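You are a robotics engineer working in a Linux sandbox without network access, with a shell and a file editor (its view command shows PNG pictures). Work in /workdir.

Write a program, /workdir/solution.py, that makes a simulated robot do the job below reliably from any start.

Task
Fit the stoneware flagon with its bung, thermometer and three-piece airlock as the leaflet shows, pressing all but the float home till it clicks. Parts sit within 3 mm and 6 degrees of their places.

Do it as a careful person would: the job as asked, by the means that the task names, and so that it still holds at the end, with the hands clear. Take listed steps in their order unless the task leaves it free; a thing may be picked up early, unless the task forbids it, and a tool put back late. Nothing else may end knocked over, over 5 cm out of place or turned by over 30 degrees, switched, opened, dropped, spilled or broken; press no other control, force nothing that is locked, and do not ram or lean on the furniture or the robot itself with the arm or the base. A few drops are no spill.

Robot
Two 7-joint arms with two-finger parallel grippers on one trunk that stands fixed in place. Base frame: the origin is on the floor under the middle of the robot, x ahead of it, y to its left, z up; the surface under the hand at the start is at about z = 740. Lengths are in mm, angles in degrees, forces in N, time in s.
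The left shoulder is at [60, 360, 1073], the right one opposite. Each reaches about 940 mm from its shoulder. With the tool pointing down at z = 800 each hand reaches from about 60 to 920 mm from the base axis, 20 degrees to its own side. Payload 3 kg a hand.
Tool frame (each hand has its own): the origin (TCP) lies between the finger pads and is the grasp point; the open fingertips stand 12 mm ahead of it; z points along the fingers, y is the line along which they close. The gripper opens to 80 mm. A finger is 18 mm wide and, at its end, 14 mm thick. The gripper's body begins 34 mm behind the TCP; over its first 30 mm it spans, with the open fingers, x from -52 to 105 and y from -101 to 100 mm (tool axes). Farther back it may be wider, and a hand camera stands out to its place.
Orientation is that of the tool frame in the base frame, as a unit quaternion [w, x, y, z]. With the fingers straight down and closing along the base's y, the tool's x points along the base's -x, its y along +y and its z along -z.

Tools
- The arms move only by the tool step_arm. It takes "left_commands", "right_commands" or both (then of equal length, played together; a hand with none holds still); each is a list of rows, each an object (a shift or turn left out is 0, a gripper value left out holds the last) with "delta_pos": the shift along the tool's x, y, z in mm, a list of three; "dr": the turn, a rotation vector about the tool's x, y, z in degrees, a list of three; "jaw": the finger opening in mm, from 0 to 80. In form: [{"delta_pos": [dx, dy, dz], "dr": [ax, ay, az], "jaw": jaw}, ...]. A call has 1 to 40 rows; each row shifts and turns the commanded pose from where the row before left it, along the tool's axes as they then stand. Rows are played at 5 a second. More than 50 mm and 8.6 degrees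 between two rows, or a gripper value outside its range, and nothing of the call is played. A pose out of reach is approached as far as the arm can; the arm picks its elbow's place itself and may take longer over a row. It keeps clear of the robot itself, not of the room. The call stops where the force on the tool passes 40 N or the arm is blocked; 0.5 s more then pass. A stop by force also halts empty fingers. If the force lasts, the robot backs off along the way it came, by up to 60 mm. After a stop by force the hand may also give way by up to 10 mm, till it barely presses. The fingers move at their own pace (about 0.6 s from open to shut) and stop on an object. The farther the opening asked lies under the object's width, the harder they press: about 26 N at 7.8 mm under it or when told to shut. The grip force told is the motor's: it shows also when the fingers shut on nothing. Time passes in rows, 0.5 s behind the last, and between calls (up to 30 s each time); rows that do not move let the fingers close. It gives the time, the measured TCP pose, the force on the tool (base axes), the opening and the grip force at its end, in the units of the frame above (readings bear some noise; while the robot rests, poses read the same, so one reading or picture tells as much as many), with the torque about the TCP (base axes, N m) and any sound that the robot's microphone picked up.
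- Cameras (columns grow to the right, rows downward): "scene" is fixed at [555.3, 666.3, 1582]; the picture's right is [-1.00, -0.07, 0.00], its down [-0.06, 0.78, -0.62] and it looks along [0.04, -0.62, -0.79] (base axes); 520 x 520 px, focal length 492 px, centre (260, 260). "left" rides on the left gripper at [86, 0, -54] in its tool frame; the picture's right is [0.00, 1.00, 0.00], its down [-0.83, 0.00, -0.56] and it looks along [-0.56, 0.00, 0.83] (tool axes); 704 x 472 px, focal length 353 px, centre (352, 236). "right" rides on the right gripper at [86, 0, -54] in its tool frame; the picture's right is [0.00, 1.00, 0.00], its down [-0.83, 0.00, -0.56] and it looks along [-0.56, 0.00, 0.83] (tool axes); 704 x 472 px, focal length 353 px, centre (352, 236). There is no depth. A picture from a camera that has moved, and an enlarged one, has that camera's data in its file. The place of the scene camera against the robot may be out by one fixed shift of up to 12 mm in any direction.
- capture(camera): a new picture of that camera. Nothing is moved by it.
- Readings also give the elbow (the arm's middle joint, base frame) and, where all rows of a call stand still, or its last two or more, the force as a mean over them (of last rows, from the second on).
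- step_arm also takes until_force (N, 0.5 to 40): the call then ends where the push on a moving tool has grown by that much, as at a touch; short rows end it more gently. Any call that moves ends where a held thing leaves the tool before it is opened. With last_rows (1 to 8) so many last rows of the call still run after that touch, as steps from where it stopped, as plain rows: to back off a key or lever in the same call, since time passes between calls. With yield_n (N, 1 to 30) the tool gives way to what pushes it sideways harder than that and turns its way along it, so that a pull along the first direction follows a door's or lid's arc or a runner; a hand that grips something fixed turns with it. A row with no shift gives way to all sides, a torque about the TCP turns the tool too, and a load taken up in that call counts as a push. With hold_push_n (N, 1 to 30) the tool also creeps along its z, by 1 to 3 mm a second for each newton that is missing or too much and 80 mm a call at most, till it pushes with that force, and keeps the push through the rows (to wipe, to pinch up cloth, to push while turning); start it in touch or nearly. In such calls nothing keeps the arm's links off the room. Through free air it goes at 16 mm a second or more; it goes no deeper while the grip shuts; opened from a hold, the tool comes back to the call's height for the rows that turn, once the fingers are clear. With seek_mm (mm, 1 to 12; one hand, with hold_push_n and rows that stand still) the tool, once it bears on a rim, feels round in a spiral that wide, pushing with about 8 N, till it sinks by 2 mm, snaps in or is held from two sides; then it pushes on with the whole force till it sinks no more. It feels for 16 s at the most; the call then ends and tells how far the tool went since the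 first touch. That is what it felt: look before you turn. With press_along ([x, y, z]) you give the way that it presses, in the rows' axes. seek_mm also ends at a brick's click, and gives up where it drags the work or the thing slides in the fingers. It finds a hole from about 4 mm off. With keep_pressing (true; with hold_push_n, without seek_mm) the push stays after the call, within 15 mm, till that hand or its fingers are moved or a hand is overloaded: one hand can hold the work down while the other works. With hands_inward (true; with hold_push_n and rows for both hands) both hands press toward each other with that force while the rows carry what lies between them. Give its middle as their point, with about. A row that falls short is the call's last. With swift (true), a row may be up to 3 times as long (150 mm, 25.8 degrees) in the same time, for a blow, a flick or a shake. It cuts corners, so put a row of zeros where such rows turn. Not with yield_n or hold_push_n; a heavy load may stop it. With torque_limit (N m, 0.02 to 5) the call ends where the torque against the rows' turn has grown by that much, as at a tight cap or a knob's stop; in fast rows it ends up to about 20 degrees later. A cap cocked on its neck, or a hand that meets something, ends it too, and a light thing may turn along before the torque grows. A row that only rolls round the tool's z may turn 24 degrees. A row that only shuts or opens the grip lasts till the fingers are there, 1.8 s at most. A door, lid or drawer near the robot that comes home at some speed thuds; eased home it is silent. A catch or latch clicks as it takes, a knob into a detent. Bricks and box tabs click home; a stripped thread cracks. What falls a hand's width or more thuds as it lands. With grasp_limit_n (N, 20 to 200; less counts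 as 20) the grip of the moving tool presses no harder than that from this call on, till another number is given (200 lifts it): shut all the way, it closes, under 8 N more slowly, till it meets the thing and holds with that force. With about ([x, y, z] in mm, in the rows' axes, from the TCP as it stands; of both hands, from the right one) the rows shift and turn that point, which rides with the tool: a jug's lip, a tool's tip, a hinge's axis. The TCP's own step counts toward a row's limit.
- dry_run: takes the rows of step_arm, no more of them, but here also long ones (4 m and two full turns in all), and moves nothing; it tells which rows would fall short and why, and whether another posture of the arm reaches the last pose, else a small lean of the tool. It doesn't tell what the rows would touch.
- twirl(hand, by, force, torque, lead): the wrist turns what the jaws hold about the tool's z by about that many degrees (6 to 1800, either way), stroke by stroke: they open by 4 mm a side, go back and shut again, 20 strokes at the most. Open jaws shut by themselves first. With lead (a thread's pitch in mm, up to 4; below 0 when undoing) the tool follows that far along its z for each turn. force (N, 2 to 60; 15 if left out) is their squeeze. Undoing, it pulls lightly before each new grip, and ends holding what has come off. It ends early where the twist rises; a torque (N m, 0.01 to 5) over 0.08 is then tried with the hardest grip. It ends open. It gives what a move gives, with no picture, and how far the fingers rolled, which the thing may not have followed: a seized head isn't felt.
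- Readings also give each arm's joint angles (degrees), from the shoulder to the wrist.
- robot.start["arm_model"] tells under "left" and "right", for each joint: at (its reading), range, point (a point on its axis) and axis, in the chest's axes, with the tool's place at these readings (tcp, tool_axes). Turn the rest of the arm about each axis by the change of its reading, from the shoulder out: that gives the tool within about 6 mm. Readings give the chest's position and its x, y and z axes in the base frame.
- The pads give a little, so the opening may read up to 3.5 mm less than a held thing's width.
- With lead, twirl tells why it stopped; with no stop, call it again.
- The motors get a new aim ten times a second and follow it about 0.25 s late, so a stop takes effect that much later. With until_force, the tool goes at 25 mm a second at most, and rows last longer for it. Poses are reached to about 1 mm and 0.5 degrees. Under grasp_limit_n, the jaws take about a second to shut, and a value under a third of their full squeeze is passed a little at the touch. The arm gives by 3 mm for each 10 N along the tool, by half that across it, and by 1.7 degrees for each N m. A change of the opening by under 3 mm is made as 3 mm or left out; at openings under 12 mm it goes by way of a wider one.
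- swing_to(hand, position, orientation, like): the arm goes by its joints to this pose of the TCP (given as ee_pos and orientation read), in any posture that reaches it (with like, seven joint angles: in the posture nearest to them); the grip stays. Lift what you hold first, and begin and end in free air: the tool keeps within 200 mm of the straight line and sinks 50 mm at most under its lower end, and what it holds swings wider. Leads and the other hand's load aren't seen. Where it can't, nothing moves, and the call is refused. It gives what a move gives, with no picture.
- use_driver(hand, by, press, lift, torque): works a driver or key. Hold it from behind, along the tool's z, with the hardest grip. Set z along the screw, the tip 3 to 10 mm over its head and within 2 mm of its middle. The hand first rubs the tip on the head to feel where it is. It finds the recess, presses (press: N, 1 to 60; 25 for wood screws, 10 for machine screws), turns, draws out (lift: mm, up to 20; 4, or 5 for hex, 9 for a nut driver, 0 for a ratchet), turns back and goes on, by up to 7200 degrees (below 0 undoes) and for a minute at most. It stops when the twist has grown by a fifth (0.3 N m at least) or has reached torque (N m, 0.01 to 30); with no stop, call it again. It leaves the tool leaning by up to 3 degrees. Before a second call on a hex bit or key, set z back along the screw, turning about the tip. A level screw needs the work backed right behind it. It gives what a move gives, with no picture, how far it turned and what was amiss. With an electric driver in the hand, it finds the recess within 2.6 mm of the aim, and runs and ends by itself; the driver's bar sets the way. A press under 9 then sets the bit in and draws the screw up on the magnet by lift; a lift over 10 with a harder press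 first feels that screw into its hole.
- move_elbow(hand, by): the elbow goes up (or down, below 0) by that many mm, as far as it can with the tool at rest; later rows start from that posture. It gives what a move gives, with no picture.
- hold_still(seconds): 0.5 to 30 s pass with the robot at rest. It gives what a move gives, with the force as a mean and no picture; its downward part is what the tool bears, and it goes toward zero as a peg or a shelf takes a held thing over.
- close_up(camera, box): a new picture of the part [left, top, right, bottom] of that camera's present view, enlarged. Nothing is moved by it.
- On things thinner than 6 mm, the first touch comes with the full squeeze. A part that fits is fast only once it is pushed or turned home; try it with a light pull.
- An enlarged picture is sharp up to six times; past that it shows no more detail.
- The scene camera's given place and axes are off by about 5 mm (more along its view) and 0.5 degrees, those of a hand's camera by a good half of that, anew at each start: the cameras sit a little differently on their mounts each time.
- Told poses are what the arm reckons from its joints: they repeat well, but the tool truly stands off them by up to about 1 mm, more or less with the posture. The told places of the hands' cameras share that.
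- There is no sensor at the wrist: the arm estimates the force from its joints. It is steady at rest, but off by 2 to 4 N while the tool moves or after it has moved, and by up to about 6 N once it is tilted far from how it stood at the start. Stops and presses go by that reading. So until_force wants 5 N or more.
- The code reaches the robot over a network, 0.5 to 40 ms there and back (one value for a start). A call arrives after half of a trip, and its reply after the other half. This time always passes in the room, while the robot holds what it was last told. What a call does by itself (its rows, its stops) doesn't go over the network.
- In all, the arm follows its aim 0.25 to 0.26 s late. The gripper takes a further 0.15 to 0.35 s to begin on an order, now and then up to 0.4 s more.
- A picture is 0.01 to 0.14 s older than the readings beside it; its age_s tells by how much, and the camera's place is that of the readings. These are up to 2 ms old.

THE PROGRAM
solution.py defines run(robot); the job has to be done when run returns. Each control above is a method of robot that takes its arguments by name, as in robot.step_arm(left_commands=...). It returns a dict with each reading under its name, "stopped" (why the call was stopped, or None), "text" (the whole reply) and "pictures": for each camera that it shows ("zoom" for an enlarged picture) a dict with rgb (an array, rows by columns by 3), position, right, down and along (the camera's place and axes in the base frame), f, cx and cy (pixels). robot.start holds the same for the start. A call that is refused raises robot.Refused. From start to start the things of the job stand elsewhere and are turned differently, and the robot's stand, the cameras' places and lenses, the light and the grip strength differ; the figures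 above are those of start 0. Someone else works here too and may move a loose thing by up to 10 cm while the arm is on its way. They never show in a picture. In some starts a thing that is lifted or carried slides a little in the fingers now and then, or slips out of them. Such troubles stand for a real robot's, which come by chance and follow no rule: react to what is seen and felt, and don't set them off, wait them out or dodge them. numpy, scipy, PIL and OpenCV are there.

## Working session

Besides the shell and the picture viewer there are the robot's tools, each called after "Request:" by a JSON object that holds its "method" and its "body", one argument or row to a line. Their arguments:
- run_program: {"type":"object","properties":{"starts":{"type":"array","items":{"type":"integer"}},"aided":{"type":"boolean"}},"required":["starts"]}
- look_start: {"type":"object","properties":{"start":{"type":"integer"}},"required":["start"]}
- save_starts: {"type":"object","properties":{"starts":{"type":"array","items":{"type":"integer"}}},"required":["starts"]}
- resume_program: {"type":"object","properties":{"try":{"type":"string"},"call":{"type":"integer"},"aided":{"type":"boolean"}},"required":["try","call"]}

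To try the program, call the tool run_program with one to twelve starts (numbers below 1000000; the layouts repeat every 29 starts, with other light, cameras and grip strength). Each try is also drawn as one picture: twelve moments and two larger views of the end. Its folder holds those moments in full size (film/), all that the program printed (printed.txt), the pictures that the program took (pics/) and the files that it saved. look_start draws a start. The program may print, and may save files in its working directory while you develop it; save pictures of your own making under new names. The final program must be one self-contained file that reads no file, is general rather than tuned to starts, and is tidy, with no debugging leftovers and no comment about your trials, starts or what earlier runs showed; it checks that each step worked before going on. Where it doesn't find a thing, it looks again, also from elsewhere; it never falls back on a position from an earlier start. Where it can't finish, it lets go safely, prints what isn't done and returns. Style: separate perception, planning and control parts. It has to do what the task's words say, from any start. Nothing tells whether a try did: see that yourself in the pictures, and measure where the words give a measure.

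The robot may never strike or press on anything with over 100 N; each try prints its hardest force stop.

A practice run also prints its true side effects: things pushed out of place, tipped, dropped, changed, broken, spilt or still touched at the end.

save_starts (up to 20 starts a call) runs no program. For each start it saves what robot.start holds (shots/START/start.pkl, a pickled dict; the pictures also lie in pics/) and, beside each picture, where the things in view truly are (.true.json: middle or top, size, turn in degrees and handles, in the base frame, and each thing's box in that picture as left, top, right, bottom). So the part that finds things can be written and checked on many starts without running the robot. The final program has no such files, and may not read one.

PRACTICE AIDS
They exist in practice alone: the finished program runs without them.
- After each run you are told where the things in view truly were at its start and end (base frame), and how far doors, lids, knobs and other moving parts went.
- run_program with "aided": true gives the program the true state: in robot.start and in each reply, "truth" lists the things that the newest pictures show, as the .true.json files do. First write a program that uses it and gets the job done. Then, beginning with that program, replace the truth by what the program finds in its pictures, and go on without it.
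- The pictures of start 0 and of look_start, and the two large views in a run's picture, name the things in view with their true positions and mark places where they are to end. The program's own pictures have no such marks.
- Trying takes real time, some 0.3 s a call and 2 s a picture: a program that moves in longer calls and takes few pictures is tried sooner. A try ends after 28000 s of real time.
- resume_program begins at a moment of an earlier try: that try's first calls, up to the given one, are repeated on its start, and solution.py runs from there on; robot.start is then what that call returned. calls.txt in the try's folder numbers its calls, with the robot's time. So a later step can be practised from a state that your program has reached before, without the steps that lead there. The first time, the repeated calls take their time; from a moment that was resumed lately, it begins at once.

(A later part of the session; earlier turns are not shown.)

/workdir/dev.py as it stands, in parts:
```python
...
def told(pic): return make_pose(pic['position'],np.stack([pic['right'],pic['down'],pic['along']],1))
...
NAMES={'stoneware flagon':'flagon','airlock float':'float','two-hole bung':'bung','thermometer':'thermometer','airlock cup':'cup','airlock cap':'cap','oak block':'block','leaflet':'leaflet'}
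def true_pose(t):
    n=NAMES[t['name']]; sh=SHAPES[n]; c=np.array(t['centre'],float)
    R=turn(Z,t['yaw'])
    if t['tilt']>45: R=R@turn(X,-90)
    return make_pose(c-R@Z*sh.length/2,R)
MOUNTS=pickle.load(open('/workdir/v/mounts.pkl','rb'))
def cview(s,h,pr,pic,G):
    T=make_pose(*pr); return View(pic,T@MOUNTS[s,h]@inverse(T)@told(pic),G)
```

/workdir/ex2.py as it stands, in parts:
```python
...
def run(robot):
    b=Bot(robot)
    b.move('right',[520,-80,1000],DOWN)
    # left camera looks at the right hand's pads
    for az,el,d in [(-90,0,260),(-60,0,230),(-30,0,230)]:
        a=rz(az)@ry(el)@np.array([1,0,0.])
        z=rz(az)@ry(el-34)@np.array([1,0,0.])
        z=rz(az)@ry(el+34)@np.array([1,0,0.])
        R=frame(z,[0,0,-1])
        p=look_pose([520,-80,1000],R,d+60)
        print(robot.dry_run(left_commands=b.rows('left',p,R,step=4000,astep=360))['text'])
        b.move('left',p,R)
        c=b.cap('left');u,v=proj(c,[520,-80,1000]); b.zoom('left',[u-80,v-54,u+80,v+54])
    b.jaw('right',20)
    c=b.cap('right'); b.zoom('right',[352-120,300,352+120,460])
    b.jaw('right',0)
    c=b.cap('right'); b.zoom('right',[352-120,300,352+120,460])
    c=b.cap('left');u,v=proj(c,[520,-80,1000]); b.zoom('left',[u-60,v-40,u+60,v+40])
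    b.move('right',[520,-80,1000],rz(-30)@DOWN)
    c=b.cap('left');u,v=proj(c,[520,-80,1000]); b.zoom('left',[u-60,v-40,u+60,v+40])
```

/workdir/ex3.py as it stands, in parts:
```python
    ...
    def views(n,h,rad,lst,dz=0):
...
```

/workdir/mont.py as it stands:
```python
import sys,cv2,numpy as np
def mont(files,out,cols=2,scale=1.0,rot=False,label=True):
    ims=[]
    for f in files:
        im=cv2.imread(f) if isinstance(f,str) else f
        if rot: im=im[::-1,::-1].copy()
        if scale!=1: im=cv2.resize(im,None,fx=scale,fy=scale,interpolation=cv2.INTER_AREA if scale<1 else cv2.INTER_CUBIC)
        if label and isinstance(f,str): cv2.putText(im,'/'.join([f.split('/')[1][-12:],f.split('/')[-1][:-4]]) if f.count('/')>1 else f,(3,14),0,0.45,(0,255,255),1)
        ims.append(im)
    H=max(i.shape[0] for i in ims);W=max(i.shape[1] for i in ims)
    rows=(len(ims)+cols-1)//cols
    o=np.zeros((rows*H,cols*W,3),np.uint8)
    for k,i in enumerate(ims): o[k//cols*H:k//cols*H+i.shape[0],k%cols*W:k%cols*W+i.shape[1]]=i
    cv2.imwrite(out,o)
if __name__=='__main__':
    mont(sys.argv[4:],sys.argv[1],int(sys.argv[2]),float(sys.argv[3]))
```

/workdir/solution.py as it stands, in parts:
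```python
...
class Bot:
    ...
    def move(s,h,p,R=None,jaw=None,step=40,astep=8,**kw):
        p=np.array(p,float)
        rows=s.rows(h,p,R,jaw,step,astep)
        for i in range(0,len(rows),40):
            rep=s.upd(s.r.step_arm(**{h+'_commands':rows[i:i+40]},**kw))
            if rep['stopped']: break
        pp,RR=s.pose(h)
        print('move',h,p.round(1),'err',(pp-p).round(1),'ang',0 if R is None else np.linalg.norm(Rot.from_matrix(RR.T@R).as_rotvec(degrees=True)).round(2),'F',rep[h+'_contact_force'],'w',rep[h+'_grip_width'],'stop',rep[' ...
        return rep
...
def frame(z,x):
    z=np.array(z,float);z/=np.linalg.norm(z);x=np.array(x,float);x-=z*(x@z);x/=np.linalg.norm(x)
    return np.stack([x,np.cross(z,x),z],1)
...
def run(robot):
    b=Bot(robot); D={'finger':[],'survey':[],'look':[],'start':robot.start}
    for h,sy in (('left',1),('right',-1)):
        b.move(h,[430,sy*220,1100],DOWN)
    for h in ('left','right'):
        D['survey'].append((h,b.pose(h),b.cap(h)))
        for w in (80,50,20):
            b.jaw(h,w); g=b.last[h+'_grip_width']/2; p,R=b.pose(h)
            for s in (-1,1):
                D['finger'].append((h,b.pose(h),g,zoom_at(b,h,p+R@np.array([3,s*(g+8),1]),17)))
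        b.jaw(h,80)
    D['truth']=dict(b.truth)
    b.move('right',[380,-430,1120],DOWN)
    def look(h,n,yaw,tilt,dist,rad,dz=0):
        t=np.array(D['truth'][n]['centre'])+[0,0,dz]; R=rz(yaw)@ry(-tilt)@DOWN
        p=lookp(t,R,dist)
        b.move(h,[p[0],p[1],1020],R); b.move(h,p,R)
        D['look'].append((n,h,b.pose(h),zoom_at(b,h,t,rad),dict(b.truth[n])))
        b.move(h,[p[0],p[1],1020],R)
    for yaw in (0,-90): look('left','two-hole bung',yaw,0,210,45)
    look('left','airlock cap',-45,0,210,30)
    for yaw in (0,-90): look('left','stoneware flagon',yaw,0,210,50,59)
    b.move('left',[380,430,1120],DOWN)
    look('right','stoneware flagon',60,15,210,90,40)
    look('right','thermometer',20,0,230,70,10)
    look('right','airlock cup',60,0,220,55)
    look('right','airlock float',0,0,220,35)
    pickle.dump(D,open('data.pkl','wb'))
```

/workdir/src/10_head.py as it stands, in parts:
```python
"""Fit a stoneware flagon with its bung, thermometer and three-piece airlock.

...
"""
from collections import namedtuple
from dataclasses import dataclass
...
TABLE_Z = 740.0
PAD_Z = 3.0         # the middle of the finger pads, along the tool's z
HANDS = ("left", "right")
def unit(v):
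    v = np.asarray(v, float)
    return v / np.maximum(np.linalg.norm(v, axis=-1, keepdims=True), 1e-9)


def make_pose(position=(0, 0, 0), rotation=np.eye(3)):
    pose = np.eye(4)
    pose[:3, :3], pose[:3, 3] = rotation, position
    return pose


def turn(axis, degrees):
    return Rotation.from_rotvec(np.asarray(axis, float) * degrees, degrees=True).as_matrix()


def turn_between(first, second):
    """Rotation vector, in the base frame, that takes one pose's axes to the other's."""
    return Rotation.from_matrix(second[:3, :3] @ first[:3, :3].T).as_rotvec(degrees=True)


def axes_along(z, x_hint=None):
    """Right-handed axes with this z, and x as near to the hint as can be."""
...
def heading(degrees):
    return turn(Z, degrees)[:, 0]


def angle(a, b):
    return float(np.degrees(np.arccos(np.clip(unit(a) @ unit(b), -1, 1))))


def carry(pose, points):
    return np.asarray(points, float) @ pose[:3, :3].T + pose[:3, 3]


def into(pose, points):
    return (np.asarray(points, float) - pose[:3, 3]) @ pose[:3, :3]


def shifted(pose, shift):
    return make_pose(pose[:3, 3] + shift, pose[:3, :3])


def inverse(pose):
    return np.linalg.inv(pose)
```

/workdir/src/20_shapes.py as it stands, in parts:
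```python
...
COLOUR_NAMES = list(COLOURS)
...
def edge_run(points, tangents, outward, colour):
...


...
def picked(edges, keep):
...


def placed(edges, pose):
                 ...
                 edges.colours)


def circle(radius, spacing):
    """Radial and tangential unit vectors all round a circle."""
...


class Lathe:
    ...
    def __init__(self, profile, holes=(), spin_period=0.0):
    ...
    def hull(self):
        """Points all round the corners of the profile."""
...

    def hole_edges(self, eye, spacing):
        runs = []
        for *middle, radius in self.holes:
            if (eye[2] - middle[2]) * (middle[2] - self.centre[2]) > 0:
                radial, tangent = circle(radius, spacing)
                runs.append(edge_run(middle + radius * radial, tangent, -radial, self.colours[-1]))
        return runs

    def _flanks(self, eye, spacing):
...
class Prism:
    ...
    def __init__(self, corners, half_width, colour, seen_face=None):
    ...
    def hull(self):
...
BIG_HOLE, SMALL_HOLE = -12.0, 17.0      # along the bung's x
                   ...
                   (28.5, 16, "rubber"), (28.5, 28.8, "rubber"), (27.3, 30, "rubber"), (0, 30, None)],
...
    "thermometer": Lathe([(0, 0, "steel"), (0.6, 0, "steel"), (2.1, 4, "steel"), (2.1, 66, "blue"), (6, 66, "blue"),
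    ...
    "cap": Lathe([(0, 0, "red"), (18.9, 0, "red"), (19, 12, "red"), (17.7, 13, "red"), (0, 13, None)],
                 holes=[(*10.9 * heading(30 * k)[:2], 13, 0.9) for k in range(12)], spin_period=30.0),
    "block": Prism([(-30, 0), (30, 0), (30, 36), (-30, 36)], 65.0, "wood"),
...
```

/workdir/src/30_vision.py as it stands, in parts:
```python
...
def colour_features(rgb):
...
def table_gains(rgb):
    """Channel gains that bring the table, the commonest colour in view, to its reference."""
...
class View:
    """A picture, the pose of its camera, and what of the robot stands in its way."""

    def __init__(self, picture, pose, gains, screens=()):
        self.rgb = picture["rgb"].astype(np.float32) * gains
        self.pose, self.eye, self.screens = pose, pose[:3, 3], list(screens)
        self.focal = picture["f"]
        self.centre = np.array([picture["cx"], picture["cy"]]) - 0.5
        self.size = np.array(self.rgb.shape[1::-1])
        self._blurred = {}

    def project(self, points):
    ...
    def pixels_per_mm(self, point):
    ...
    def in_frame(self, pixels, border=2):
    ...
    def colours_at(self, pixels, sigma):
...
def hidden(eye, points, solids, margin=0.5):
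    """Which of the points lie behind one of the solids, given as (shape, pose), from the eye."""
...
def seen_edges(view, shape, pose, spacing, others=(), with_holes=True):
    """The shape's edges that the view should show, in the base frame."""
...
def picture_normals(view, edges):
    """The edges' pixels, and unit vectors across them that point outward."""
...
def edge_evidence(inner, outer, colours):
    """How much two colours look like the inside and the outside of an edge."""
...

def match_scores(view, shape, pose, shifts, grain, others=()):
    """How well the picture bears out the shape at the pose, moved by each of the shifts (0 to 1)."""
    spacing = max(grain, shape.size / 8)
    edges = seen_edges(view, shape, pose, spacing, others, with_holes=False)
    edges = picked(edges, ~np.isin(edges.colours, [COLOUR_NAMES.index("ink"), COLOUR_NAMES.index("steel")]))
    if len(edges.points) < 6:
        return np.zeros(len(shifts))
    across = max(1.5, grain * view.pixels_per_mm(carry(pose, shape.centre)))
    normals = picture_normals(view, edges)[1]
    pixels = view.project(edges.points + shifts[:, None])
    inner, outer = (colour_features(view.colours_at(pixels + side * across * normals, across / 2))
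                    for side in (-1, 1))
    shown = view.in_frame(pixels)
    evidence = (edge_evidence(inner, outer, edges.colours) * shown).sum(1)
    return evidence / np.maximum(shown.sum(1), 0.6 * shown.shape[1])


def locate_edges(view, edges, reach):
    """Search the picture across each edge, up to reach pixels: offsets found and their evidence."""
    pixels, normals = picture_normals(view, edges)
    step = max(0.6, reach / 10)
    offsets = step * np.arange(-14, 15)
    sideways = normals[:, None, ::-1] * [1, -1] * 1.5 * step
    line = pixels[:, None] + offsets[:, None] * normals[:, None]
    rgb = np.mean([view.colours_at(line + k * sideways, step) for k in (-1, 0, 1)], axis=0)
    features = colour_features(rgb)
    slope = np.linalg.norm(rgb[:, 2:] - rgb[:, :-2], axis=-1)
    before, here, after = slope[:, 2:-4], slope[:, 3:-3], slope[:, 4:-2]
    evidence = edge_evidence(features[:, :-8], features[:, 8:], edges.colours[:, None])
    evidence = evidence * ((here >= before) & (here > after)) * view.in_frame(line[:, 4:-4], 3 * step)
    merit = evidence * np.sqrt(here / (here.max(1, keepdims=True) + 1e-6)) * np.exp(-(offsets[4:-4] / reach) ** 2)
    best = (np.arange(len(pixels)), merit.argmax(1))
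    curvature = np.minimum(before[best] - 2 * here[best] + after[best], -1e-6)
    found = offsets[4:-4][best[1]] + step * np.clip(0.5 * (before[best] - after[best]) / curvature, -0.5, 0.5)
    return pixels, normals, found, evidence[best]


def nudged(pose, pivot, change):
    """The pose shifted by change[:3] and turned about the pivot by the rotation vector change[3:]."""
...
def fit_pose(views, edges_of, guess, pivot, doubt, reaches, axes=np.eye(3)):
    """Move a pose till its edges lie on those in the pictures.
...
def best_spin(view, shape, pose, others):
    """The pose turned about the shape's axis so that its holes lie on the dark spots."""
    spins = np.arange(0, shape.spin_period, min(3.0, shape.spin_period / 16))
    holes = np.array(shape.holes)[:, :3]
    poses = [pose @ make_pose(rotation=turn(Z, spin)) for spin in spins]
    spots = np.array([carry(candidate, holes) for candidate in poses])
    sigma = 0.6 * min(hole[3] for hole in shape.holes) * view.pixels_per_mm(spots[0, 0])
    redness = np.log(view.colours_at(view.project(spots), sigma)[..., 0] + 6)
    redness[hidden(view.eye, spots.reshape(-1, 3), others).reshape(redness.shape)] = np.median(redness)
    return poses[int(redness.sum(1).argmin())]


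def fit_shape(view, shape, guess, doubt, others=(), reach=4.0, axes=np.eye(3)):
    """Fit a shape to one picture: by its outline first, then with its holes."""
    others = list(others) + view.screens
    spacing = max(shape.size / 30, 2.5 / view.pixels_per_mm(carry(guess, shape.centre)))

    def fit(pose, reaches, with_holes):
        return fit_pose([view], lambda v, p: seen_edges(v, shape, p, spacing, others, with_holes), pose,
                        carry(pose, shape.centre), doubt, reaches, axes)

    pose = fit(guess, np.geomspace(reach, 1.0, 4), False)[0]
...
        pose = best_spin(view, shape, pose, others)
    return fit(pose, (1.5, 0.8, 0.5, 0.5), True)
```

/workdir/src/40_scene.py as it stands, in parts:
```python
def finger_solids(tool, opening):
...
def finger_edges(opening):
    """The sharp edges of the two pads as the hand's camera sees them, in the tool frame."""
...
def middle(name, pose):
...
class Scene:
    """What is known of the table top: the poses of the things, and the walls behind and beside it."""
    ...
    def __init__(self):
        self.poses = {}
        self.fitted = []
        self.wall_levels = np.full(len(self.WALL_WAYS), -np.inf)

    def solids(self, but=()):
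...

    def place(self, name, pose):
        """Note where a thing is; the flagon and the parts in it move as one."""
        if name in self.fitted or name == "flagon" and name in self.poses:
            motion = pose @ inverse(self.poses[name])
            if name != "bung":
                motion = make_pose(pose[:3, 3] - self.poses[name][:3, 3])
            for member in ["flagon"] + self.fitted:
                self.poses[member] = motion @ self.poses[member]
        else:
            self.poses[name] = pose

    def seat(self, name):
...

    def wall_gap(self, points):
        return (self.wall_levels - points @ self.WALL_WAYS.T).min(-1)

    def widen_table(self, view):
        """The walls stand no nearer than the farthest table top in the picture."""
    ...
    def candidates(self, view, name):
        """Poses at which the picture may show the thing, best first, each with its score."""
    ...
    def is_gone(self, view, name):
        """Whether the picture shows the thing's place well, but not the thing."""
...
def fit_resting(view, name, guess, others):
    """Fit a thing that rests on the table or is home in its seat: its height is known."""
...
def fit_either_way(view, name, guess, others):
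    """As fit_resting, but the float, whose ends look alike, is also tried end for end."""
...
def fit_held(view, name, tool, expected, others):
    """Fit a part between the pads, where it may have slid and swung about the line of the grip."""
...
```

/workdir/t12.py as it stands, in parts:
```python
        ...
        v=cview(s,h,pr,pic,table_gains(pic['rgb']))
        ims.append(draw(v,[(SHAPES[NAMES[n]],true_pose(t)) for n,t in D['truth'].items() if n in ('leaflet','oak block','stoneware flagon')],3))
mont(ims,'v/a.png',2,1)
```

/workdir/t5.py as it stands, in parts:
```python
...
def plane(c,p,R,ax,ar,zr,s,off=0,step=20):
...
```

```bash
cd /workdir; sed -i "s|return make_pose(c-R@Z\*sh.length/2,R)|return make_pose(c-R@Z*t['size'][2]/2,R)|" dev.py; python3 t13.py 0 1 2 3 4 5
```

```text
start 0 walls [ 580.  691.  847. 1192. 1116. 1185.]
leaflet      0.77 share 0.74 err None axis [0. 0. 1.] | others [(0.76, 0.0, 1), (0.52, 0.0, 1), (0.49, 0.0, 1), (0.4, 0.0, 1)] 0.8
flagon       0.91 share 0.93 err 0.4 axis [ 0. -0.  1.] | others [(0.87, 4.0, 1), (0.35, 707.2, 1), (0.32, 480.1, 1), (0.29, 225.5, 1)] 0.2
block        1.00 share 0.86 err 1.7 axis [ 0. -0.  1.] | others [(0.96, 4.0, 1), (0.38, 965.8, 1), (0.11, 520.2, 1), (0.09, 479.1, 1)] 0.9
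bung         0.97 share 0.65 err 6.5 axis [ 0.  0. -1.] | others [(0.88, 1.1, 1), (0.85, 5.7, 0), (0.85, 1.5, 0), (0.84, 17.7, -1)] 0.6
cap          0.71 share 0.47 err 12.1 axis [-0.89 -0.45  0.1 ] | others [(0.63, 2.2, -1), (0.58, 2.2, 1)] 0.3
thermometer  0.79 share 0.88 err 0.4 axis [-0.01 -0.03  1.  ] | others [(0.76, 0.0, 1), (0.69, 25.1, 0), (0.59, 267.8, 0), (0.44, 171.3, 0)] 0.8
cup          0.86 share 0.38 err 586.1 axis [0.28 0.96 0.02] | others [(0.84, 1.4, 0), (0.8, 627.5, 0), (0.56, 231.9, 0), (0.49, 239.3, -1)] 3.5
float        1.00 share 0.06 err 103.3 axis [0.66 0.75 0.  ] | others [(1.0, 537.6, 0), (0.93, 1.0, -1), (0.86, 1.0, 1), (0.86, 516.1, 1)] 3.9
start 1 walls [ 648.  792.  953. 1175. 1063. 1137.]
leaflet      0.79 share 0.94 err None axis [ 0. -0.  1.] | others [(0.73, 0.0, 1), (0.58, 0.0, 1), (0.51, 0.0, 1), (0.39, 0.0, 1)] 0.8
flagon       0.94 share 0.97 err 0.3 axis [0. 0. 1.] | others [(0.88, 2.2, 1), (0.3, 696.7, 1), (0.27, 205.5, 1), (0.27, 324.0, 1)] 0.2
block        0.98 share 0.99 err 0.9 axis [0. 0. 1.] | others [(0.69, 2.8, 1), (0.16, 1012.2, 1), (0.11, 538.0, 1), (0.08, 962.5, 1)] 0.8
bung         0.90 share 0.77 err 10.1 axis [ 0.96 -0.14  0.25] | others [(0.84, 2.5, 1), (0.83, 9.2, -1), (0.75, 11.9, 0), (0.73, 2.1, 1)] 0.7
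cap          0.85 share 0.33 err 1.3 axis [ 0. -0.  1.] | others [(0.83, 11.7, 0), (0.8, 10.1, 0), (0.78, 1.4, -1), (0.72, 1.4, 1)] 0.4
thermometer  0.70 share 0.75 err 1.3 axis [ 0.01 -0.02  1.  ] | others [(0.65, 15.1, 0), (0.4, 80.4, 0), (0.07, 56.6, 1)] 0.5
cup          0.94 share 0.56 err 1.4 axis [0.28 0.96 0.  ] | others [(0.92, 420.0, 0), (0.91, 1.3, 0), (0.82, 296.6, 0), (0.81, 577.7, 0)] 3.8
float        1.00 share 0.19 err 597.3 axis [-0.51 -0.86  0.01] | others [(0.93, 7.5, 0), (0.9, 2.5, -1), (0.88, 2.5, 1), (0.72, 581.8, 0)] 3.7
start 2 walls [ 516.  595.  725. 1142. 1069. 1093.]
leaflet      0.76 share 0.77 err None axis [0. 0. 1.] | others [(0.61, 0.0, 1), (0.47, 0.0, 1), (0.42, 0.0, 1), (0.37, 0.0, 1)] 0.6
flagon       0.92 share 0.79 err 1.4 axis [-0.  0.  1.] | others [(0.87, 2.2, 1), (0.4, 234.8, 1), (0.29, 437.2, 1), (0.28, 284.3, 1)] 0.2
block        1.00 share 0.99 err 2.1 axis [ 0. -0.  1.] | others [(0.96, 2.2, 1), (0.1, 387.3, 1), (0.05, 408.9, 1), (0.03, 228.8, 1)] 0.7
bung         0.98 share 0.69 err 8.3 axis [0.92 0.33 0.19] | others [(0.98, 2.9, 1), (0.91, 9.7, -1)] 0.4
cap          0.96 share 0.30 err 1.9 axis [0. 0. 1.] | others [(0.93, 6.9, 0), (0.81, 2.2, -1)] 0.3
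thermometer  0.69 share 0.83 err 1.4 axis [ 0.03 -0.05  1.  ] | others [(0.66, 27.6, 0), (0.6, 1.0, 1), (0.44, 42.9, 0), (0.35, 96.3, 0)] 0.6
cup          0.89 share 0.78 err 1.7 axis [ 0.63  0.78 -0.02] | others [(0.86, 263.1, 0), (0.85, 2.1, 0), (0.77, 355.1, 0), (0.71, 430.6, 0)] 3.6
float        0.96 share 0.00 err 409.8 axis [-0.94  0.34  0.  ] | others [(0.94, 106.2, 0), (0.84, 11.1, 0), (0.83, 1.8, -1), (0.82, 3.8, 1)] 3.2
start 3 walls [ 578.  690.  840. 1138. 1066. 1130.]
leaflet      0.74 share 1.00 err 3.2 axis [ 0. -0.  1.] | others [(0.66, 259.8, 1), (0.51, 110.7, 1), (0.46, 689.6, 1), (0.4, 673.1, 1)] 0.7
flagon       0.86 share 0.86 err 0.7 axis [ 0. -0.  1.] | others [(0.7, 2.2, 1), (0.33, 545.5, 1), (0.28, 402.0, 1), (0.26, 705.2, 1)] 0.2
block        0.99 share 1.00 err 0.8 axis [ 0. -0.  1.] | others [(0.94, 5.4, 1), (0.27, 912.1, 1), (0.1, 298.1, 1), (0.09, 255.4, 1)] 0.8
bung         0.97 share 0.71 err 9.7 axis [ 0.9  -0.31  0.29] | others [(0.89, 2.1, 1), (0.89, 2.1, 1), (0.81, 9.4, -1), (0.79, 14.6, 0)] 0.7
cap          0.90 share 0.73 err 6.7 axis [ 0.99 -0.   -0.13] | others [(0.81, 2.8, -1), (0.76, 2.8, 1), (0.19, 38.7, 0), (0.1, 13.9, -1)] 0.4
thermometer  0.63 share 0.74 err 1.8 axis [ 0.02 -0.01  1.  ] | others [(0.53, 55.1, 0), (0.41, 50.6, 0), (0.16, 61.4, 1)] 0.5
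cup          0.92 share 0.62 err 1.8 axis [-0.33  0.94 -0.02] | others [(0.83, 180.3, 0), (0.75, 497.9, 0), (0.7, 637.9, 0), (0.65, 366.5, 0)] 4.1
float        1.00 share 0.37 err 20.5 axis [-0.02  1.    0.01] | others [(0.92, 4.7, -1), (0.89, 4.7, 1), (0.87, 226.5, 0), (0.87, 5.6, 0)] 3.4
start 4 walls [ 607.  734.  894. 1144. 1074. 1071.]
leaflet      0.81 share 1.00 err None axis [0. 0. 1.] | others [(0.59, 0.0, 1), (0.46, 0.0, 1), (0.39, 0.0, 1), (0.38, 0.0, 1)] 0.8
flagon       0.85 share 0.84 err 0.1 axis [ 0. -0.  1.] | others [(0.74, 2.8, 1), (0.28, 396.7, 1), (0.28, 254.8, 1), (0.26, 740.3, 1)] 0.2
block        0.96 share 0.87 err 5.3 axis [-0. -0.  1.] | others [(0.9, 2.2, 1), (0.4, 969.4, 1), (0.12, 348.0, 1), (0.11, 385.5, 1)] 0.8
bung         0.99 share 0.98 err 0.4 axis [-0.  0.  1.] | others [(0.94, 8.1, 1), (0.9, 8.7, 0), (0.83, 8.6, 0), (0.82, 10.4, -1)] 0.7
cap          0.81 share 1.00 err 8.0 axis [ 0.  0. -1.] | others [(0.78, 9.4, 1), (0.61, 7.2, 0), (0.57, 22.3, 0), (0.52, 4.5, -1)] 0.4
thermometer  0.67 share 0.77 err 4.8 axis [-0.01 -0.04  1.  ] | others [(0.51, 34.2, 0), (0.01, 32.0, 1)] 0.5
cup          0.88 share 0.77 err 6.7 axis [-0.16 -0.99  0.02] | others [(0.87, 2.0, 0), (0.66, 140.1, 0), (0.6, 461.9, 0), (0.56, 147.3, -1)] 4.0
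float        0.95 share 0.97 err 8.0 axis [ 0. -0. -1.] | others [(0.93, 9.5, 1), (0.9, 7.3, 0), (0.9, 0.7, -1), (0.87, 0.7, 1)] 3.6
start 5 walls [ 549.  645.  792. 1134. 1062. 1129.]
leaflet      0.77 share 0.92 err None axis [ 0. -0.  1.] | others [(0.77, 0.0, 1), (0.38, 0.0, 1), (0.37, 0.0, 1), (0.36, 0.0, 1)] 0.9
flagon       0.89 share 0.94 err 1.9 axis [-0.  0.  1.] | others [(0.88, 1.0, 1), (0.32, 842.7, 1), (0.32, 388.3, 1), (0.3, 202.8, 1)] 0.2
block        1.00 share 0.99 err 1.9 axis [ 0. -0.  1.] | others [(0.9, 3.2, 1), (0.29, 987.6, 1), (0.21, 473.5, 1), (0.15, 402.1, 1)] 1.0
bung         0.98 share 0.74 err 12.8 axis [0.97 0.06 0.23] | others [(0.94, 4.2, 1), (0.9, 4.0, -1), (0.83, 13.5, 0), (0.75, 3.0, 1)] 0.8
cap          1.00 share 0.32 err 1.8 axis [ 0. -0.  1.] | others [(0.95, 1.4, -1), (0.82, 10.3, 0), (0.29, 30.5, 0), (0.15, 11.7, -1)] 0.4
thermometer  0.68 share 0.69 err 0.9 axis [ 0.02 -0.02  1.  ] | others [(0.61, 23.1, 0), (0.5, 45.3, 0), (0.09, 61.4, 1)] 0.5
cup          0.94 share 0.80 err 0.4 axis [-0.63  0.78  0.01] | others [(0.85, 591.3, 0), (0.83, 2.6, 0), (0.83, 247.2, 0), (0.62, 197.2, 0)] 3.7
float        1.00 share 0.64 err 293.4 axis [ 0.14  0.99 -0.  ] | others [(0.7, 7.1, -1), (0.67, 7.1, 1), (0.63, 115.2, 0), (0.62, 121.2, -1)] 3.6
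```

```bash
cd /workdir; cat > t14.py <<'E'
from dev import *
DS={s:pickle.load(open(f'runs/013_start{s}/data.pkl','rb')) for s in range(6)}
for rd in (0.01,0.3,1.0):
  out=[]
  for s,D in DS.items():
    tr={NAMES[n]:t for n,t in D['truth'].items()}
    for k,h in enumerate(HANDS):
        G=table_gains(D['survey'][k][2]['rgb']); views=[]
        for _,(p,R),g,pic in [D['finger'][6*k+i] for i in (0,1,4,5)]:
            v=View(pic,inverse(make_pose(p,R))@told(pic),G); v.g=g; views.append(v)
        pose,share=fit_pose(views,lambda v,p:placed(finger_edges(2*v.g),p),np.eye(4),views[0].eye,(3,3,3,rd,rd,rd),(7,5,3,2,1,.5,.3))
        MOUNTS[s,h]=inverse(pose)
        _,pr,pic=D['survey'][k]; v=cview(s,h,pr,pic,G); v.screens=finger_solids(make_pose(*pr),80); E=[]
        for n in ('flagon','bung','block','float','cup'):
            g=true_pose(tr[n])
            if not v.in_frame(v.project(middle(n,g)),30): continue
            p,q=fit_resting(v,n,g,[]); 
            if q>.6: E.append(into(v.pose,middle(n,p))/into(v.pose,middle(n,p))[2]-into(v.pose,middle(n,g))/into(v.pose,middle(n,g))[2])
        out.append(np.degrees(np.mean(E,0)[:2]))
  print(rd,np.array(out).T,np.sqrt(np.mean(np.square(out),0)))
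E
python3 t14.py
```

```text
0.01 [[ 0.09  0.23 -0.06  0.05  0.06  0.05 -0.07  0.14  0.13  0.05 -0.01 -0.31]
 [ 0.2   0.02 -0.07 -0.05  0.07 -0.05  0.19 -0.35 -0.02  0.18 -0.24 -0.21]] [0.14 0.17]
0.3 [[-0.01  0.03 -0.12  0.06  0.1   0.05  0.01  0.06  0.01  0.48 -0.1  -0.05]
 [-0.    0.05 -0.15 -0.04  0.09 -0.14  0.06 -0.29 -0.04 -0.02 -0.21 -0.13]] [0.15 0.13]
1.0 [[-0.03 -0.02 -0.18  0.07  0.09  0.05 -0.05  0.03 -0.04  0.84 -0.12  0.03]
 [-0.38 -0.22 -0.47 -0.15  0.34 -0.3  -0.31 -0.23  0.04 -0.01 -0.11 -0.14]] [0.25 0.26]
```

```bash
cd /workdir; ls src; python3 - <<'E'
s=open('src/20_shapes.py').read()
s=s.replace('''    def hole_edges(self, eye, spacing):
        runs = []
        for *middle, radius in self.holes:
            if (eye[2] - middle[2]) * (middle[2] - self.centre[2]) > 0:
                radial, tangent = circle(radius, spacing)
                runs.append(edge_run(middle + radius * radial, tangent, -radial, self.colours[-1]))
        return runs
''','''    def holes_facing(self, eye):
        return [hole for hole in self.holes if (eye[2] - hole[2]) * (hole[2] - self.centre[2]) > 0]

    def hole_edges(self, eye, spacing):
        runs = []
        for *centre, radius in self.holes_facing(eye):
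            radial, tangent = circle(radius, spacing)
            runs.append(edge_run(centre + radius * radial, tangent, -radial, self.colours[-1]))
        return runs
''')
s=s.replace('''holes=[(BIG_HOLE, 0, 30, 5.1), (SMALL_HOLE, 0, 30, 2.7)], spin_period=360.0),''','''holes=[(x, 0, z, radius) for x, radius in ((BIG_HOLE, 5.1), (SMALL_HOLE, 2.7)) for z in (0, 30)],
                  spin_period=360.0),''')
s=s.replace('''holes=[(*10.9 * heading(30 * k)[:2], 13, 0.9) for k in range(12)], spin_period=30.0)''','''holes=[(*10.9 * heading(30 * k)[:2], 13, 0.9) for k in range(12)] + [(0, 0, 0, 16.5)],
                 spin_period=30.0)''')
open('src/20_shapes.py','w').write(s)
s=open('src/30_vision.py').read()
s=s.replace('''    holes = np.array(shape.holes)[:, :3]
''','''    holes = np.array(shape.holes_facing(into(pose, view.eye)))
''').replace('carry(candidate, holes)','carry(candidate, holes[:, :3])').replace('min(hole[3] for hole in shape.holes)','holes[:, 3].min()')
s=s.replace('if shape.spin_period and into(pose, view.eye)[2] > shape.length:','if shape.spin_period and shape.holes_facing(into(pose, view.eye)):')
a=s.index('def match_scores'); b=s.index('def locate_edges')
s=s[:a]+'''def match_scores(view, shape, pose, shifts, grain, others=()):
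    """How well the picture bears out the shape at the pose, moved by each of the shifts (0 to 1)."""
    edges = seen_edges(view, shape, pose, max(grain, shape.size / 8), with_holes=False)
    edges = picked(edges, ~np.isin(edges.colours, [COLOUR_NAMES.index("ink"), COLOUR_NAMES.index("steel")]))
    if len(edges.points) < 6:
        return np.zeros(len(shifts))
    across = max(1.5, grain * view.pixels_per_mm(carry(pose, shape.centre)))
    normals = picture_normals(view, edges)[1]
    pixels = view.project(edges.points + shifts[:, None])
    inner, outer = (colour_features(view.colours_at(pixels + side * across * normals, across / 2))
                    for side in (-1, 1))
    shown = view.in_frame(pixels) & ~hidden(view.eye, edges.points, others)
    evidence = (edge_evidence(inner, outer, edges.colours) * shown).sum(1)
    return evidence / np.maximum(shown.sum(1), 0.7 * len(edges.points))


'''+s[b:]
s=s.replace('''    def __init__(self, picture, pose, gains, screens=()):''','''    def __init__(self, picture, pose, gains, screens=(), hand=None):''').replace("self.pose, self.eye, self.screens = pose, pose[:3, 3], list(screens)","self.pose, self.eye, self.screens, self.hand = pose, pose[:3, 3], list(screens), hand")
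open('src/30_vision.py','w').write(s)
E
python3 - <<'E'
import pickle,numpy as np
s=pickle.load(open('/workdir/shots/0/start.pkl','rb'))
for h in ('left','right'):
    m=s['arm_model'][h]
    print(h,{k:v for k,v in m.items() if k!='joints'} if isinstance(m,dict) else m)
    for j in (m['joints'] if isinstance(m,dict) and 'joints' in m else []): print(j)
print([k for k in s])
E
cat runs/012_start0/calls.txt | head -8; grep -h "dry_run\|fall short" runs/00[5-9]_start0/printed.txt | head -5
```

```text
10_head.py
20_shapes.py
30_vision.py
40_scene.py
left {'at': [11.66, -20.88, 7.78, 133.5, 3.0, 67.25, 17.8], 'range': [[-164.0, 164.0], [-99.0, 99.0], [-164.0, 164.0], [6.0, 174.0], [-164.0, 164.0], [-33.0, 179.0], [-209.0, 119.0]], 'point': [[60.0, 360.0, 0.0], [60.0, 360.0, 0.0], [-50.3, 382.8, 295.2], [22.2, 356.4, 324.4], [388.5, 234.5, 251.8], [388.5, 234.5, 251.8], [472.2, 207.7, 144.7]], 'axis': [[0.0, 0.0, -1.0], [0.202, 0.9794, 0.0], [0.3491, -0.072, -0.9343], [0.324, 0.9448, 0.0482], [-0.8781, 0.2813, 0.387], [0.3051, 0.9523, 0.0], [0.0002, -0.0001, 1.0]], 'slides': [False, False, False, False, False, False, False], 'tcp': [472.2, 207.7, 44.7], 'tool_axes': [[-1.0, -0.0006, 0.0002], [-0.0006, 1.0, 0.0001], [-0.0002, 0.0001, -1.0]]}
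right {'at': [5.85, 3.42, 4.73, 107.07, -0.33, 69.52, 10.69], 'range': [[-164.0, 164.0], [-99.0, 99.0], [-164.0, 164.0], [6.0, 174.0], [-164.0, 164.0], [-33.0, 179.0], [-209.0, 119.0]], 'point': [[60.0, -360.0, 0.0], [60.0, -360.0, 0.0], [78.7, -358.1, 315.4], [159.7, -342.9, 310.5], [541.6, -271.3, 253.5], [541.6, -271.3, 253.5], [628.1, -255.0, 146.5]], 'axis': [[0.0, 0.0, 1.0], [-0.102, 0.9948, 0.0], [0.0593, 0.0061, 0.9982], [-0.1836, 0.983, 0.0049], [0.9206, 0.1737, -0.3499], [-0.1855, 0.9826, -0.0004], [0.0001, -0.0004, -1.0]], 'slides': [False, False, False, False, False, False, False], 'tcp': [628.1, -255.1, 46.5], 'tool_axes': [[-1.0, -0.0001, -0.0001], [-0.0001, 1.0, -0.0004], [0.0001, -0.0004, -1.0]]}
['stopped', 'text', 'clock', 'left_ee_pos', 'left_orientation', 'left_contact_force', 'left_moment', 'left_grip_width', 'left_grip_force', 'left_joint angles', 'left_elbow', 'right_ee_pos', 'right_orientation', 'right_contact_force', 'right_moment', 'right_grip_width', 'right_grip_force', 'right_joint angles', 'right_elbow', 'chest position', 'chest axes', 'pictures', 'arm_model']
1 1.9 s step_arm
2 5.0 s step_arm
3 5.7 s step_arm
4 5.7 s close_up
5 8.7 s step_arm
6 8.7 s close_up
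7 15.8 s step_arm
8 15.8 s close_up
right hand would fall short: row 1 (row 1: joint 5 at its end (1 is at the shoulder); short by 41.0 mm and 39.0 degrees; another posture of the arm reaches the last pose)
```

```bash
cd /workdir; cat > src/25_link.py <<'E'


class Link:
    """The robot and its latest readings."""

    def __init__(self, robot):
        self.robot, self.reading = robot, dict(robot.start)
        self.clicks = 0

    def call(self, control, **arguments):
        reply = getattr(self.robot, control)(**arguments)
        self.reading.update(reply)
        self.clicks += any(line.startswith("heard") and "snap" in line for line in reply["text"].splitlines())
        return reply

    def tool(self, hand):
        return make_pose(self.reading[f"{hand}_ee_pos"],
                         Rotation.from_quat(np.roll(self.reading[f"{hand}_orientation"], -1)).as_matrix())

    def opening(self, hand):
        return self.reading[f"{hand}_grip_width"]

    def force(self, hand):
        return np.array(self.reading[f"{hand}_contact_force"])

    def wrist_turn(self, hand):
        return self.reading[f"{hand}_joint angles"][6]

    def shoulder(self, hand):
        chest = make_pose(self.reading["chest position"], np.transpose(self.reading["chest axes"]))
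        return carry(chest, self.reading["arm_model"][hand]["point"][0])


E
cat > src/45_eyes.py <<'E'
def camera_pose(picture):
    return make_pose(picture["position"], np.transpose([picture["right"], picture["down"], picture["along"]]))


class Eyes:
    """Takes pictures with the hand cameras and keeps the scene up to date from them."""

    def __init__(self, link, scene):
        self.link, self.scene = link, scene
        pictures = link.reading["pictures"]
        self.mounts = {hand: inverse(link.tool(hand)) @ camera_pose(pictures[hand]) for hand in HANDS}
        self.lenses = {hand: pictures[hand] for hand in HANDS}
        self.gains = {hand: table_gains(pictures[hand]["rgb"]) for hand in HANDS}
        self.corrections = {hand: np.eye(4) for hand in HANDS}

    def _view(self, hand, picture, pose=None):
        tool = self.link.tool(hand)
        screens = finger_solids(tool, self.link.opening(hand))
        if hand in self.scene.grips:
            name, hold = self.scene.grips[hand]
            screens.append((SHAPES[name], tool @ hold))
        pose = camera_pose(picture) if pose is None else pose
        return View(picture, pose @ self.corrections[hand], self.gains[hand], screens, hand)

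    def wide(self, hand):
        view = self._view(hand, self.link.call("capture", camera=hand)["pictures"][hand])
        self.scene.widen_table(view)
        return view

    def zoom(self, hand, points, margin):
        """An enlarged picture of these points and so many mm around them."""
        whole = self._view(hand, self.lenses[hand], self.link.tool(hand) @ self.mounts[hand])
        pixels, border = whole.project(points), margin * whole.pixels_per_mm(points.mean(axis=0))
        low, high = np.clip([pixels.min(axis=0) - border, pixels.max(axis=0) + border], 0, whole.size)
        half = whole.size * np.clip(((high - low) / whole.size).max(), 1 / 6, 1) / 2
        centre = np.clip((low + high) / 2, half, whole.size - half)
        box = np.concatenate([centre - half, centre + half]).tolist()
        return self._view(hand, self.link.call("close_up", camera=hand, box=box)["pictures"]["zoom"])

    def zoom_on(self, hand, name, pose, margin=10):
        return self.zoom(hand, carry(pose, SHAPES[name].hull()), margin)

    def finger_views(self, hand):
        """A picture of each pad, with the opening at which it was taken."""
        opening = self.link.opening(hand)
        pads = np.split(carry(self.link.tool(hand), finger_edges(opening).points), 2)
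        return {self.zoom(hand, pad, 8): opening for pad in pads}

    def calibrate(self, hand, finger_views):
        """Learn from the look of the fingers how the camera truly sits on the hand."""
        tool, camera = self.link.tool(hand), next(iter(finger_views)).pose
        seen, share = fit_pose(finger_views, lambda view, pose: placed(finger_edges(finger_views[view]), pose), tool,
                               camera[:3, 3], (3, 3, 3, 0.15, 0.15, 0.15), (7, 5, 3, 2, 1, 0.5, 0.3))
        if share > 0.6:
            self.corrections[hand] = inverse(camera) @ tool @ inverse(seen) @ camera
        return share > 0.6

    def confirm(self, hand, name):
        """Measure a thing closely where it is believed to be; False if it isn't there."""
        guess = self.scene.poses[name]
        pose, share = fit_resting(self.zoom_on(hand, name, guess), name, guess, self.scene.solids(but=[name]))
        if share > LOOKS[name].good:
            self.scene.place(name, pose)
        return share > LOOKS[name].good

    def search(self, view, name):
        """Look for a thing all over a picture just taken, and at the likely places more closely."""
        others, good = self.scene.solids(but=[name]), LOOKS[name].good
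        guesses = [pose for score, pose in self.scene.candidates(view, name)[:12] if score > 0.35]
        for _ in range(3):
            if not guesses:
                break
            here = [np.linalg.norm(middle(name, pose) - middle(name, guesses[0])) < SHAPES[name].size + 15
                    for pose in guesses]
            close = self.zoom_on(view.hand, name, guesses[0], margin=25)
            pose, share = max((fit_either_way(close, name, guess, others) for guess, near in zip(guesses, here) if near),
                              key=lambda fit: fit[1])
            if share > good:
                self.scene.place(name, pose)
                return True
            guesses = [guess for guess, near in zip(guesses, here) if not near]
        return False

    def take_stock(self, hand):
        """Forget the loose things that are no longer where they were, and search for all that are missing."""
        view = self.wide(hand)
        for name in LOOKS:
            if name in self.scene.poses and name not in self.scene.fitted and self.scene.is_gone(view, name):
                self.scene.forget(name)
        for name in self.scene.missing():
            self.search(view, name)

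    def measure_hold(self, hand):
        """Measure how the part lies in the fingers; False if it can't be made out."""
        name, hold = self.scene.grips.pop(hand)
        tool = self.link.tool(hand)
        view = self.zoom_on(hand, name, tool @ hold, margin=16)
        pose, share = fit_held(view, name, tool, tool @ hold, self.scene.solids())
        self.scene.grips[hand] = name, inverse(tool) @ pose if share > 0.35 else hold
        return share > 0.35

    def in_seat(self, hand, name):
        """The pose of a part that stands in its seat, home or not, or None."""
        seat, depth = self.scene.seat(name), FITTINGS[name].depth
        view = self.zoom_on(hand, name, shifted(seat, Z * 4), margin=12)
        others = self.scene.solids(but=[name])
        fits = [fit_shape(view, SHAPES[name], shifted(seat, Z * height), (0.3, 0.3, 4, 2, 2, 10), others, 3.0)
                for height in np.arange(0, min(depth, 30), 4.0)]
        pose, share = max(fits, key=lambda fit: fit[1])
        return pose if share > 0.4 else None


E
python3 - <<'E'
s=open('/workdir/src/40_scene.py').read()
s=s.replace('''        self.poses = {}
        self.fitted = []
''','''        self.poses = {}     # of the things that no hand holds
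        self.grips = {}     # hand: (part, its pose in the tool frame)
        self.fitted = []    # the parts that stand in their seats
''')
s=s.replace('''    def place(self, name, pose):
        """Note where a thing is; the flagon and the parts in it move as one."""
        if name in self.fitted or name == "flagon" and name in self.poses:
            motion = pose @ inverse(self.poses[name])
            if name != "bung":
                motion = make_pose(pose[:3, 3] - self.poses[name][:3, 3])
            for member in ["flagon"] + self.fitted:
                self.poses[member] = motion @ self.poses[member]
        else:
            self.poses[name] = pose
''','''    def missing(self):
        held = [name for name, _ in self.grips.values()]
        return [name for name in LOOKS if name not in self.poses and name not in held + self.fitted]

    def forget(self, name):
        for member in [name] + (self.fitted if name == "flagon" else []):
            self.poses.pop(member, None)

    def place(self, name, pose):
        """Note where a thing is; the flagon and the parts in it move as one."""
        if name != "flagon" and name not in self.fitted:
            self.poses[name] = pose
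            return
        if name == "bung":
            self.hole_line = pose[:3, 0]
        axis = pose[:3, 3] if name in ("flagon", "bung") else (
            pose[:3, 3] - self.seat(name)[:3, 3] + self.poses["flagon"][:3, 3])
        self.poses["flagon"] = make_pose([*axis[:2], TABLE_Z], axes_along(Z, self.hole_line))
        for member in self.fitted:
            self.poses[member] = self.seat(member)
''')
s=s.replace('''        self.wall_levels = np.full''','''        self.hole_line = X  # from the fitted bung's big hole to its small one
        self.wall_levels = np.full''')
open('/workdir/src/40_scene.py','w').write(s)
E
cat > src/50_plan.py <<'E'
# ======================================================================================
# Planning
# ======================================================================================
# A station is a tool pose whose fingers close along a level line: [x, y, z, yaw, tilt].  At yaw 0
# and tilt 0 the fingers point down with the camera on the robot's side; a tilt raises the camera.

DOWN = np.diag([-1.0, 1.0, -1.0])
SIDE = {"left": 1, "right": -1}
CAMERA = np.array([87.0, 0.0, -54.0])
WRIST_TURNS = (-205.0, 115.0)
REACH = 716.0       # from the shoulder to the middle of the wrist
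STEEP = 50.0        # from this tilt on, the hand comes in from the side
LEAST_GAP = 1.0
GRIP_WIDTHS = {"bung": 57, "thermometer": 12, "cup": 32, "float": 21, "cap": 38}

# A way to have a hand at a part: its station, the part's pose in the tool frame, how far short of
# home the part is let go, and the station from which the hand looks at the place beforehand.
Option = namedtuple("Option", "cost hand station hold short look", defaults=(0.0, None))


def station_pose(station):
    return make_pose(station[:3], turn(Z, station[3]) @ turn(Y, station[4]) @ DOWN)


def station_at(point, in_tool, yaw, tilt):
    """The station that brings a point of the tool frame to a point of the base frame."""
    station = np.array([0, 0, 0, yaw, tilt], float)
    station[:3] = point - carry(station_pose(station), in_tool)
    return station


def at_height(station, height):
    return np.array([*station[:2], height, *station[3:]])


def bearing(vector):
    return float(np.degrees(np.arctan2(vector[1], vector[0])))


def nearest_turn(degrees, near, period=360.0):
    return degrees + period * round((near - degrees) / period)


def upright_tilt(hold):
    """The tilt of the tool at which the part that it holds stands upright."""
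    return float(np.degrees(np.arctan2(hold[0, 2], -hold[2, 2])))


def between(start, goal, count):
    return [start + (goal - start) * share for share in np.arange(1, count + 1) / count]


def rows_through(start, poses):
    """The rows of step_arm that lead from one pose through the others."""
    steps = [inverse(before) @ after for before, after in zip([start] + poses, poses)]
    return [{"delta_pos": step[:3, 3].tolist(), "dr": turn_between(np.eye(4), step).tolist()} for step in steps]


def hand_balls(openings):
    """Balls (x, y, z, radius) that fill the hand, with the fingers at each of the openings."""
    balls = [(0, y, -55, 21) for y in np.linspace(-81, 81, 13)]
    balls += [(0, y, -90, 27) for y in np.linspace(-78, 78, 5)]
    balls += [(-40, 0, -63, 23), (92, 0, -68, 28), (55, 0, -88, 25), (0, 65, -132, 32), (0, -65, -132, 32),
              (0, 0, -130, 50), (0, 0, -175, 55), (0, 0, -215, 65), (0, 0, -250, 62)]
    for z, inner, outer in ((12, 0, 14.3), (3, 0, 14.3), (-6, 0, 16), (-16, 8, 21), (-27, 8, 26)):
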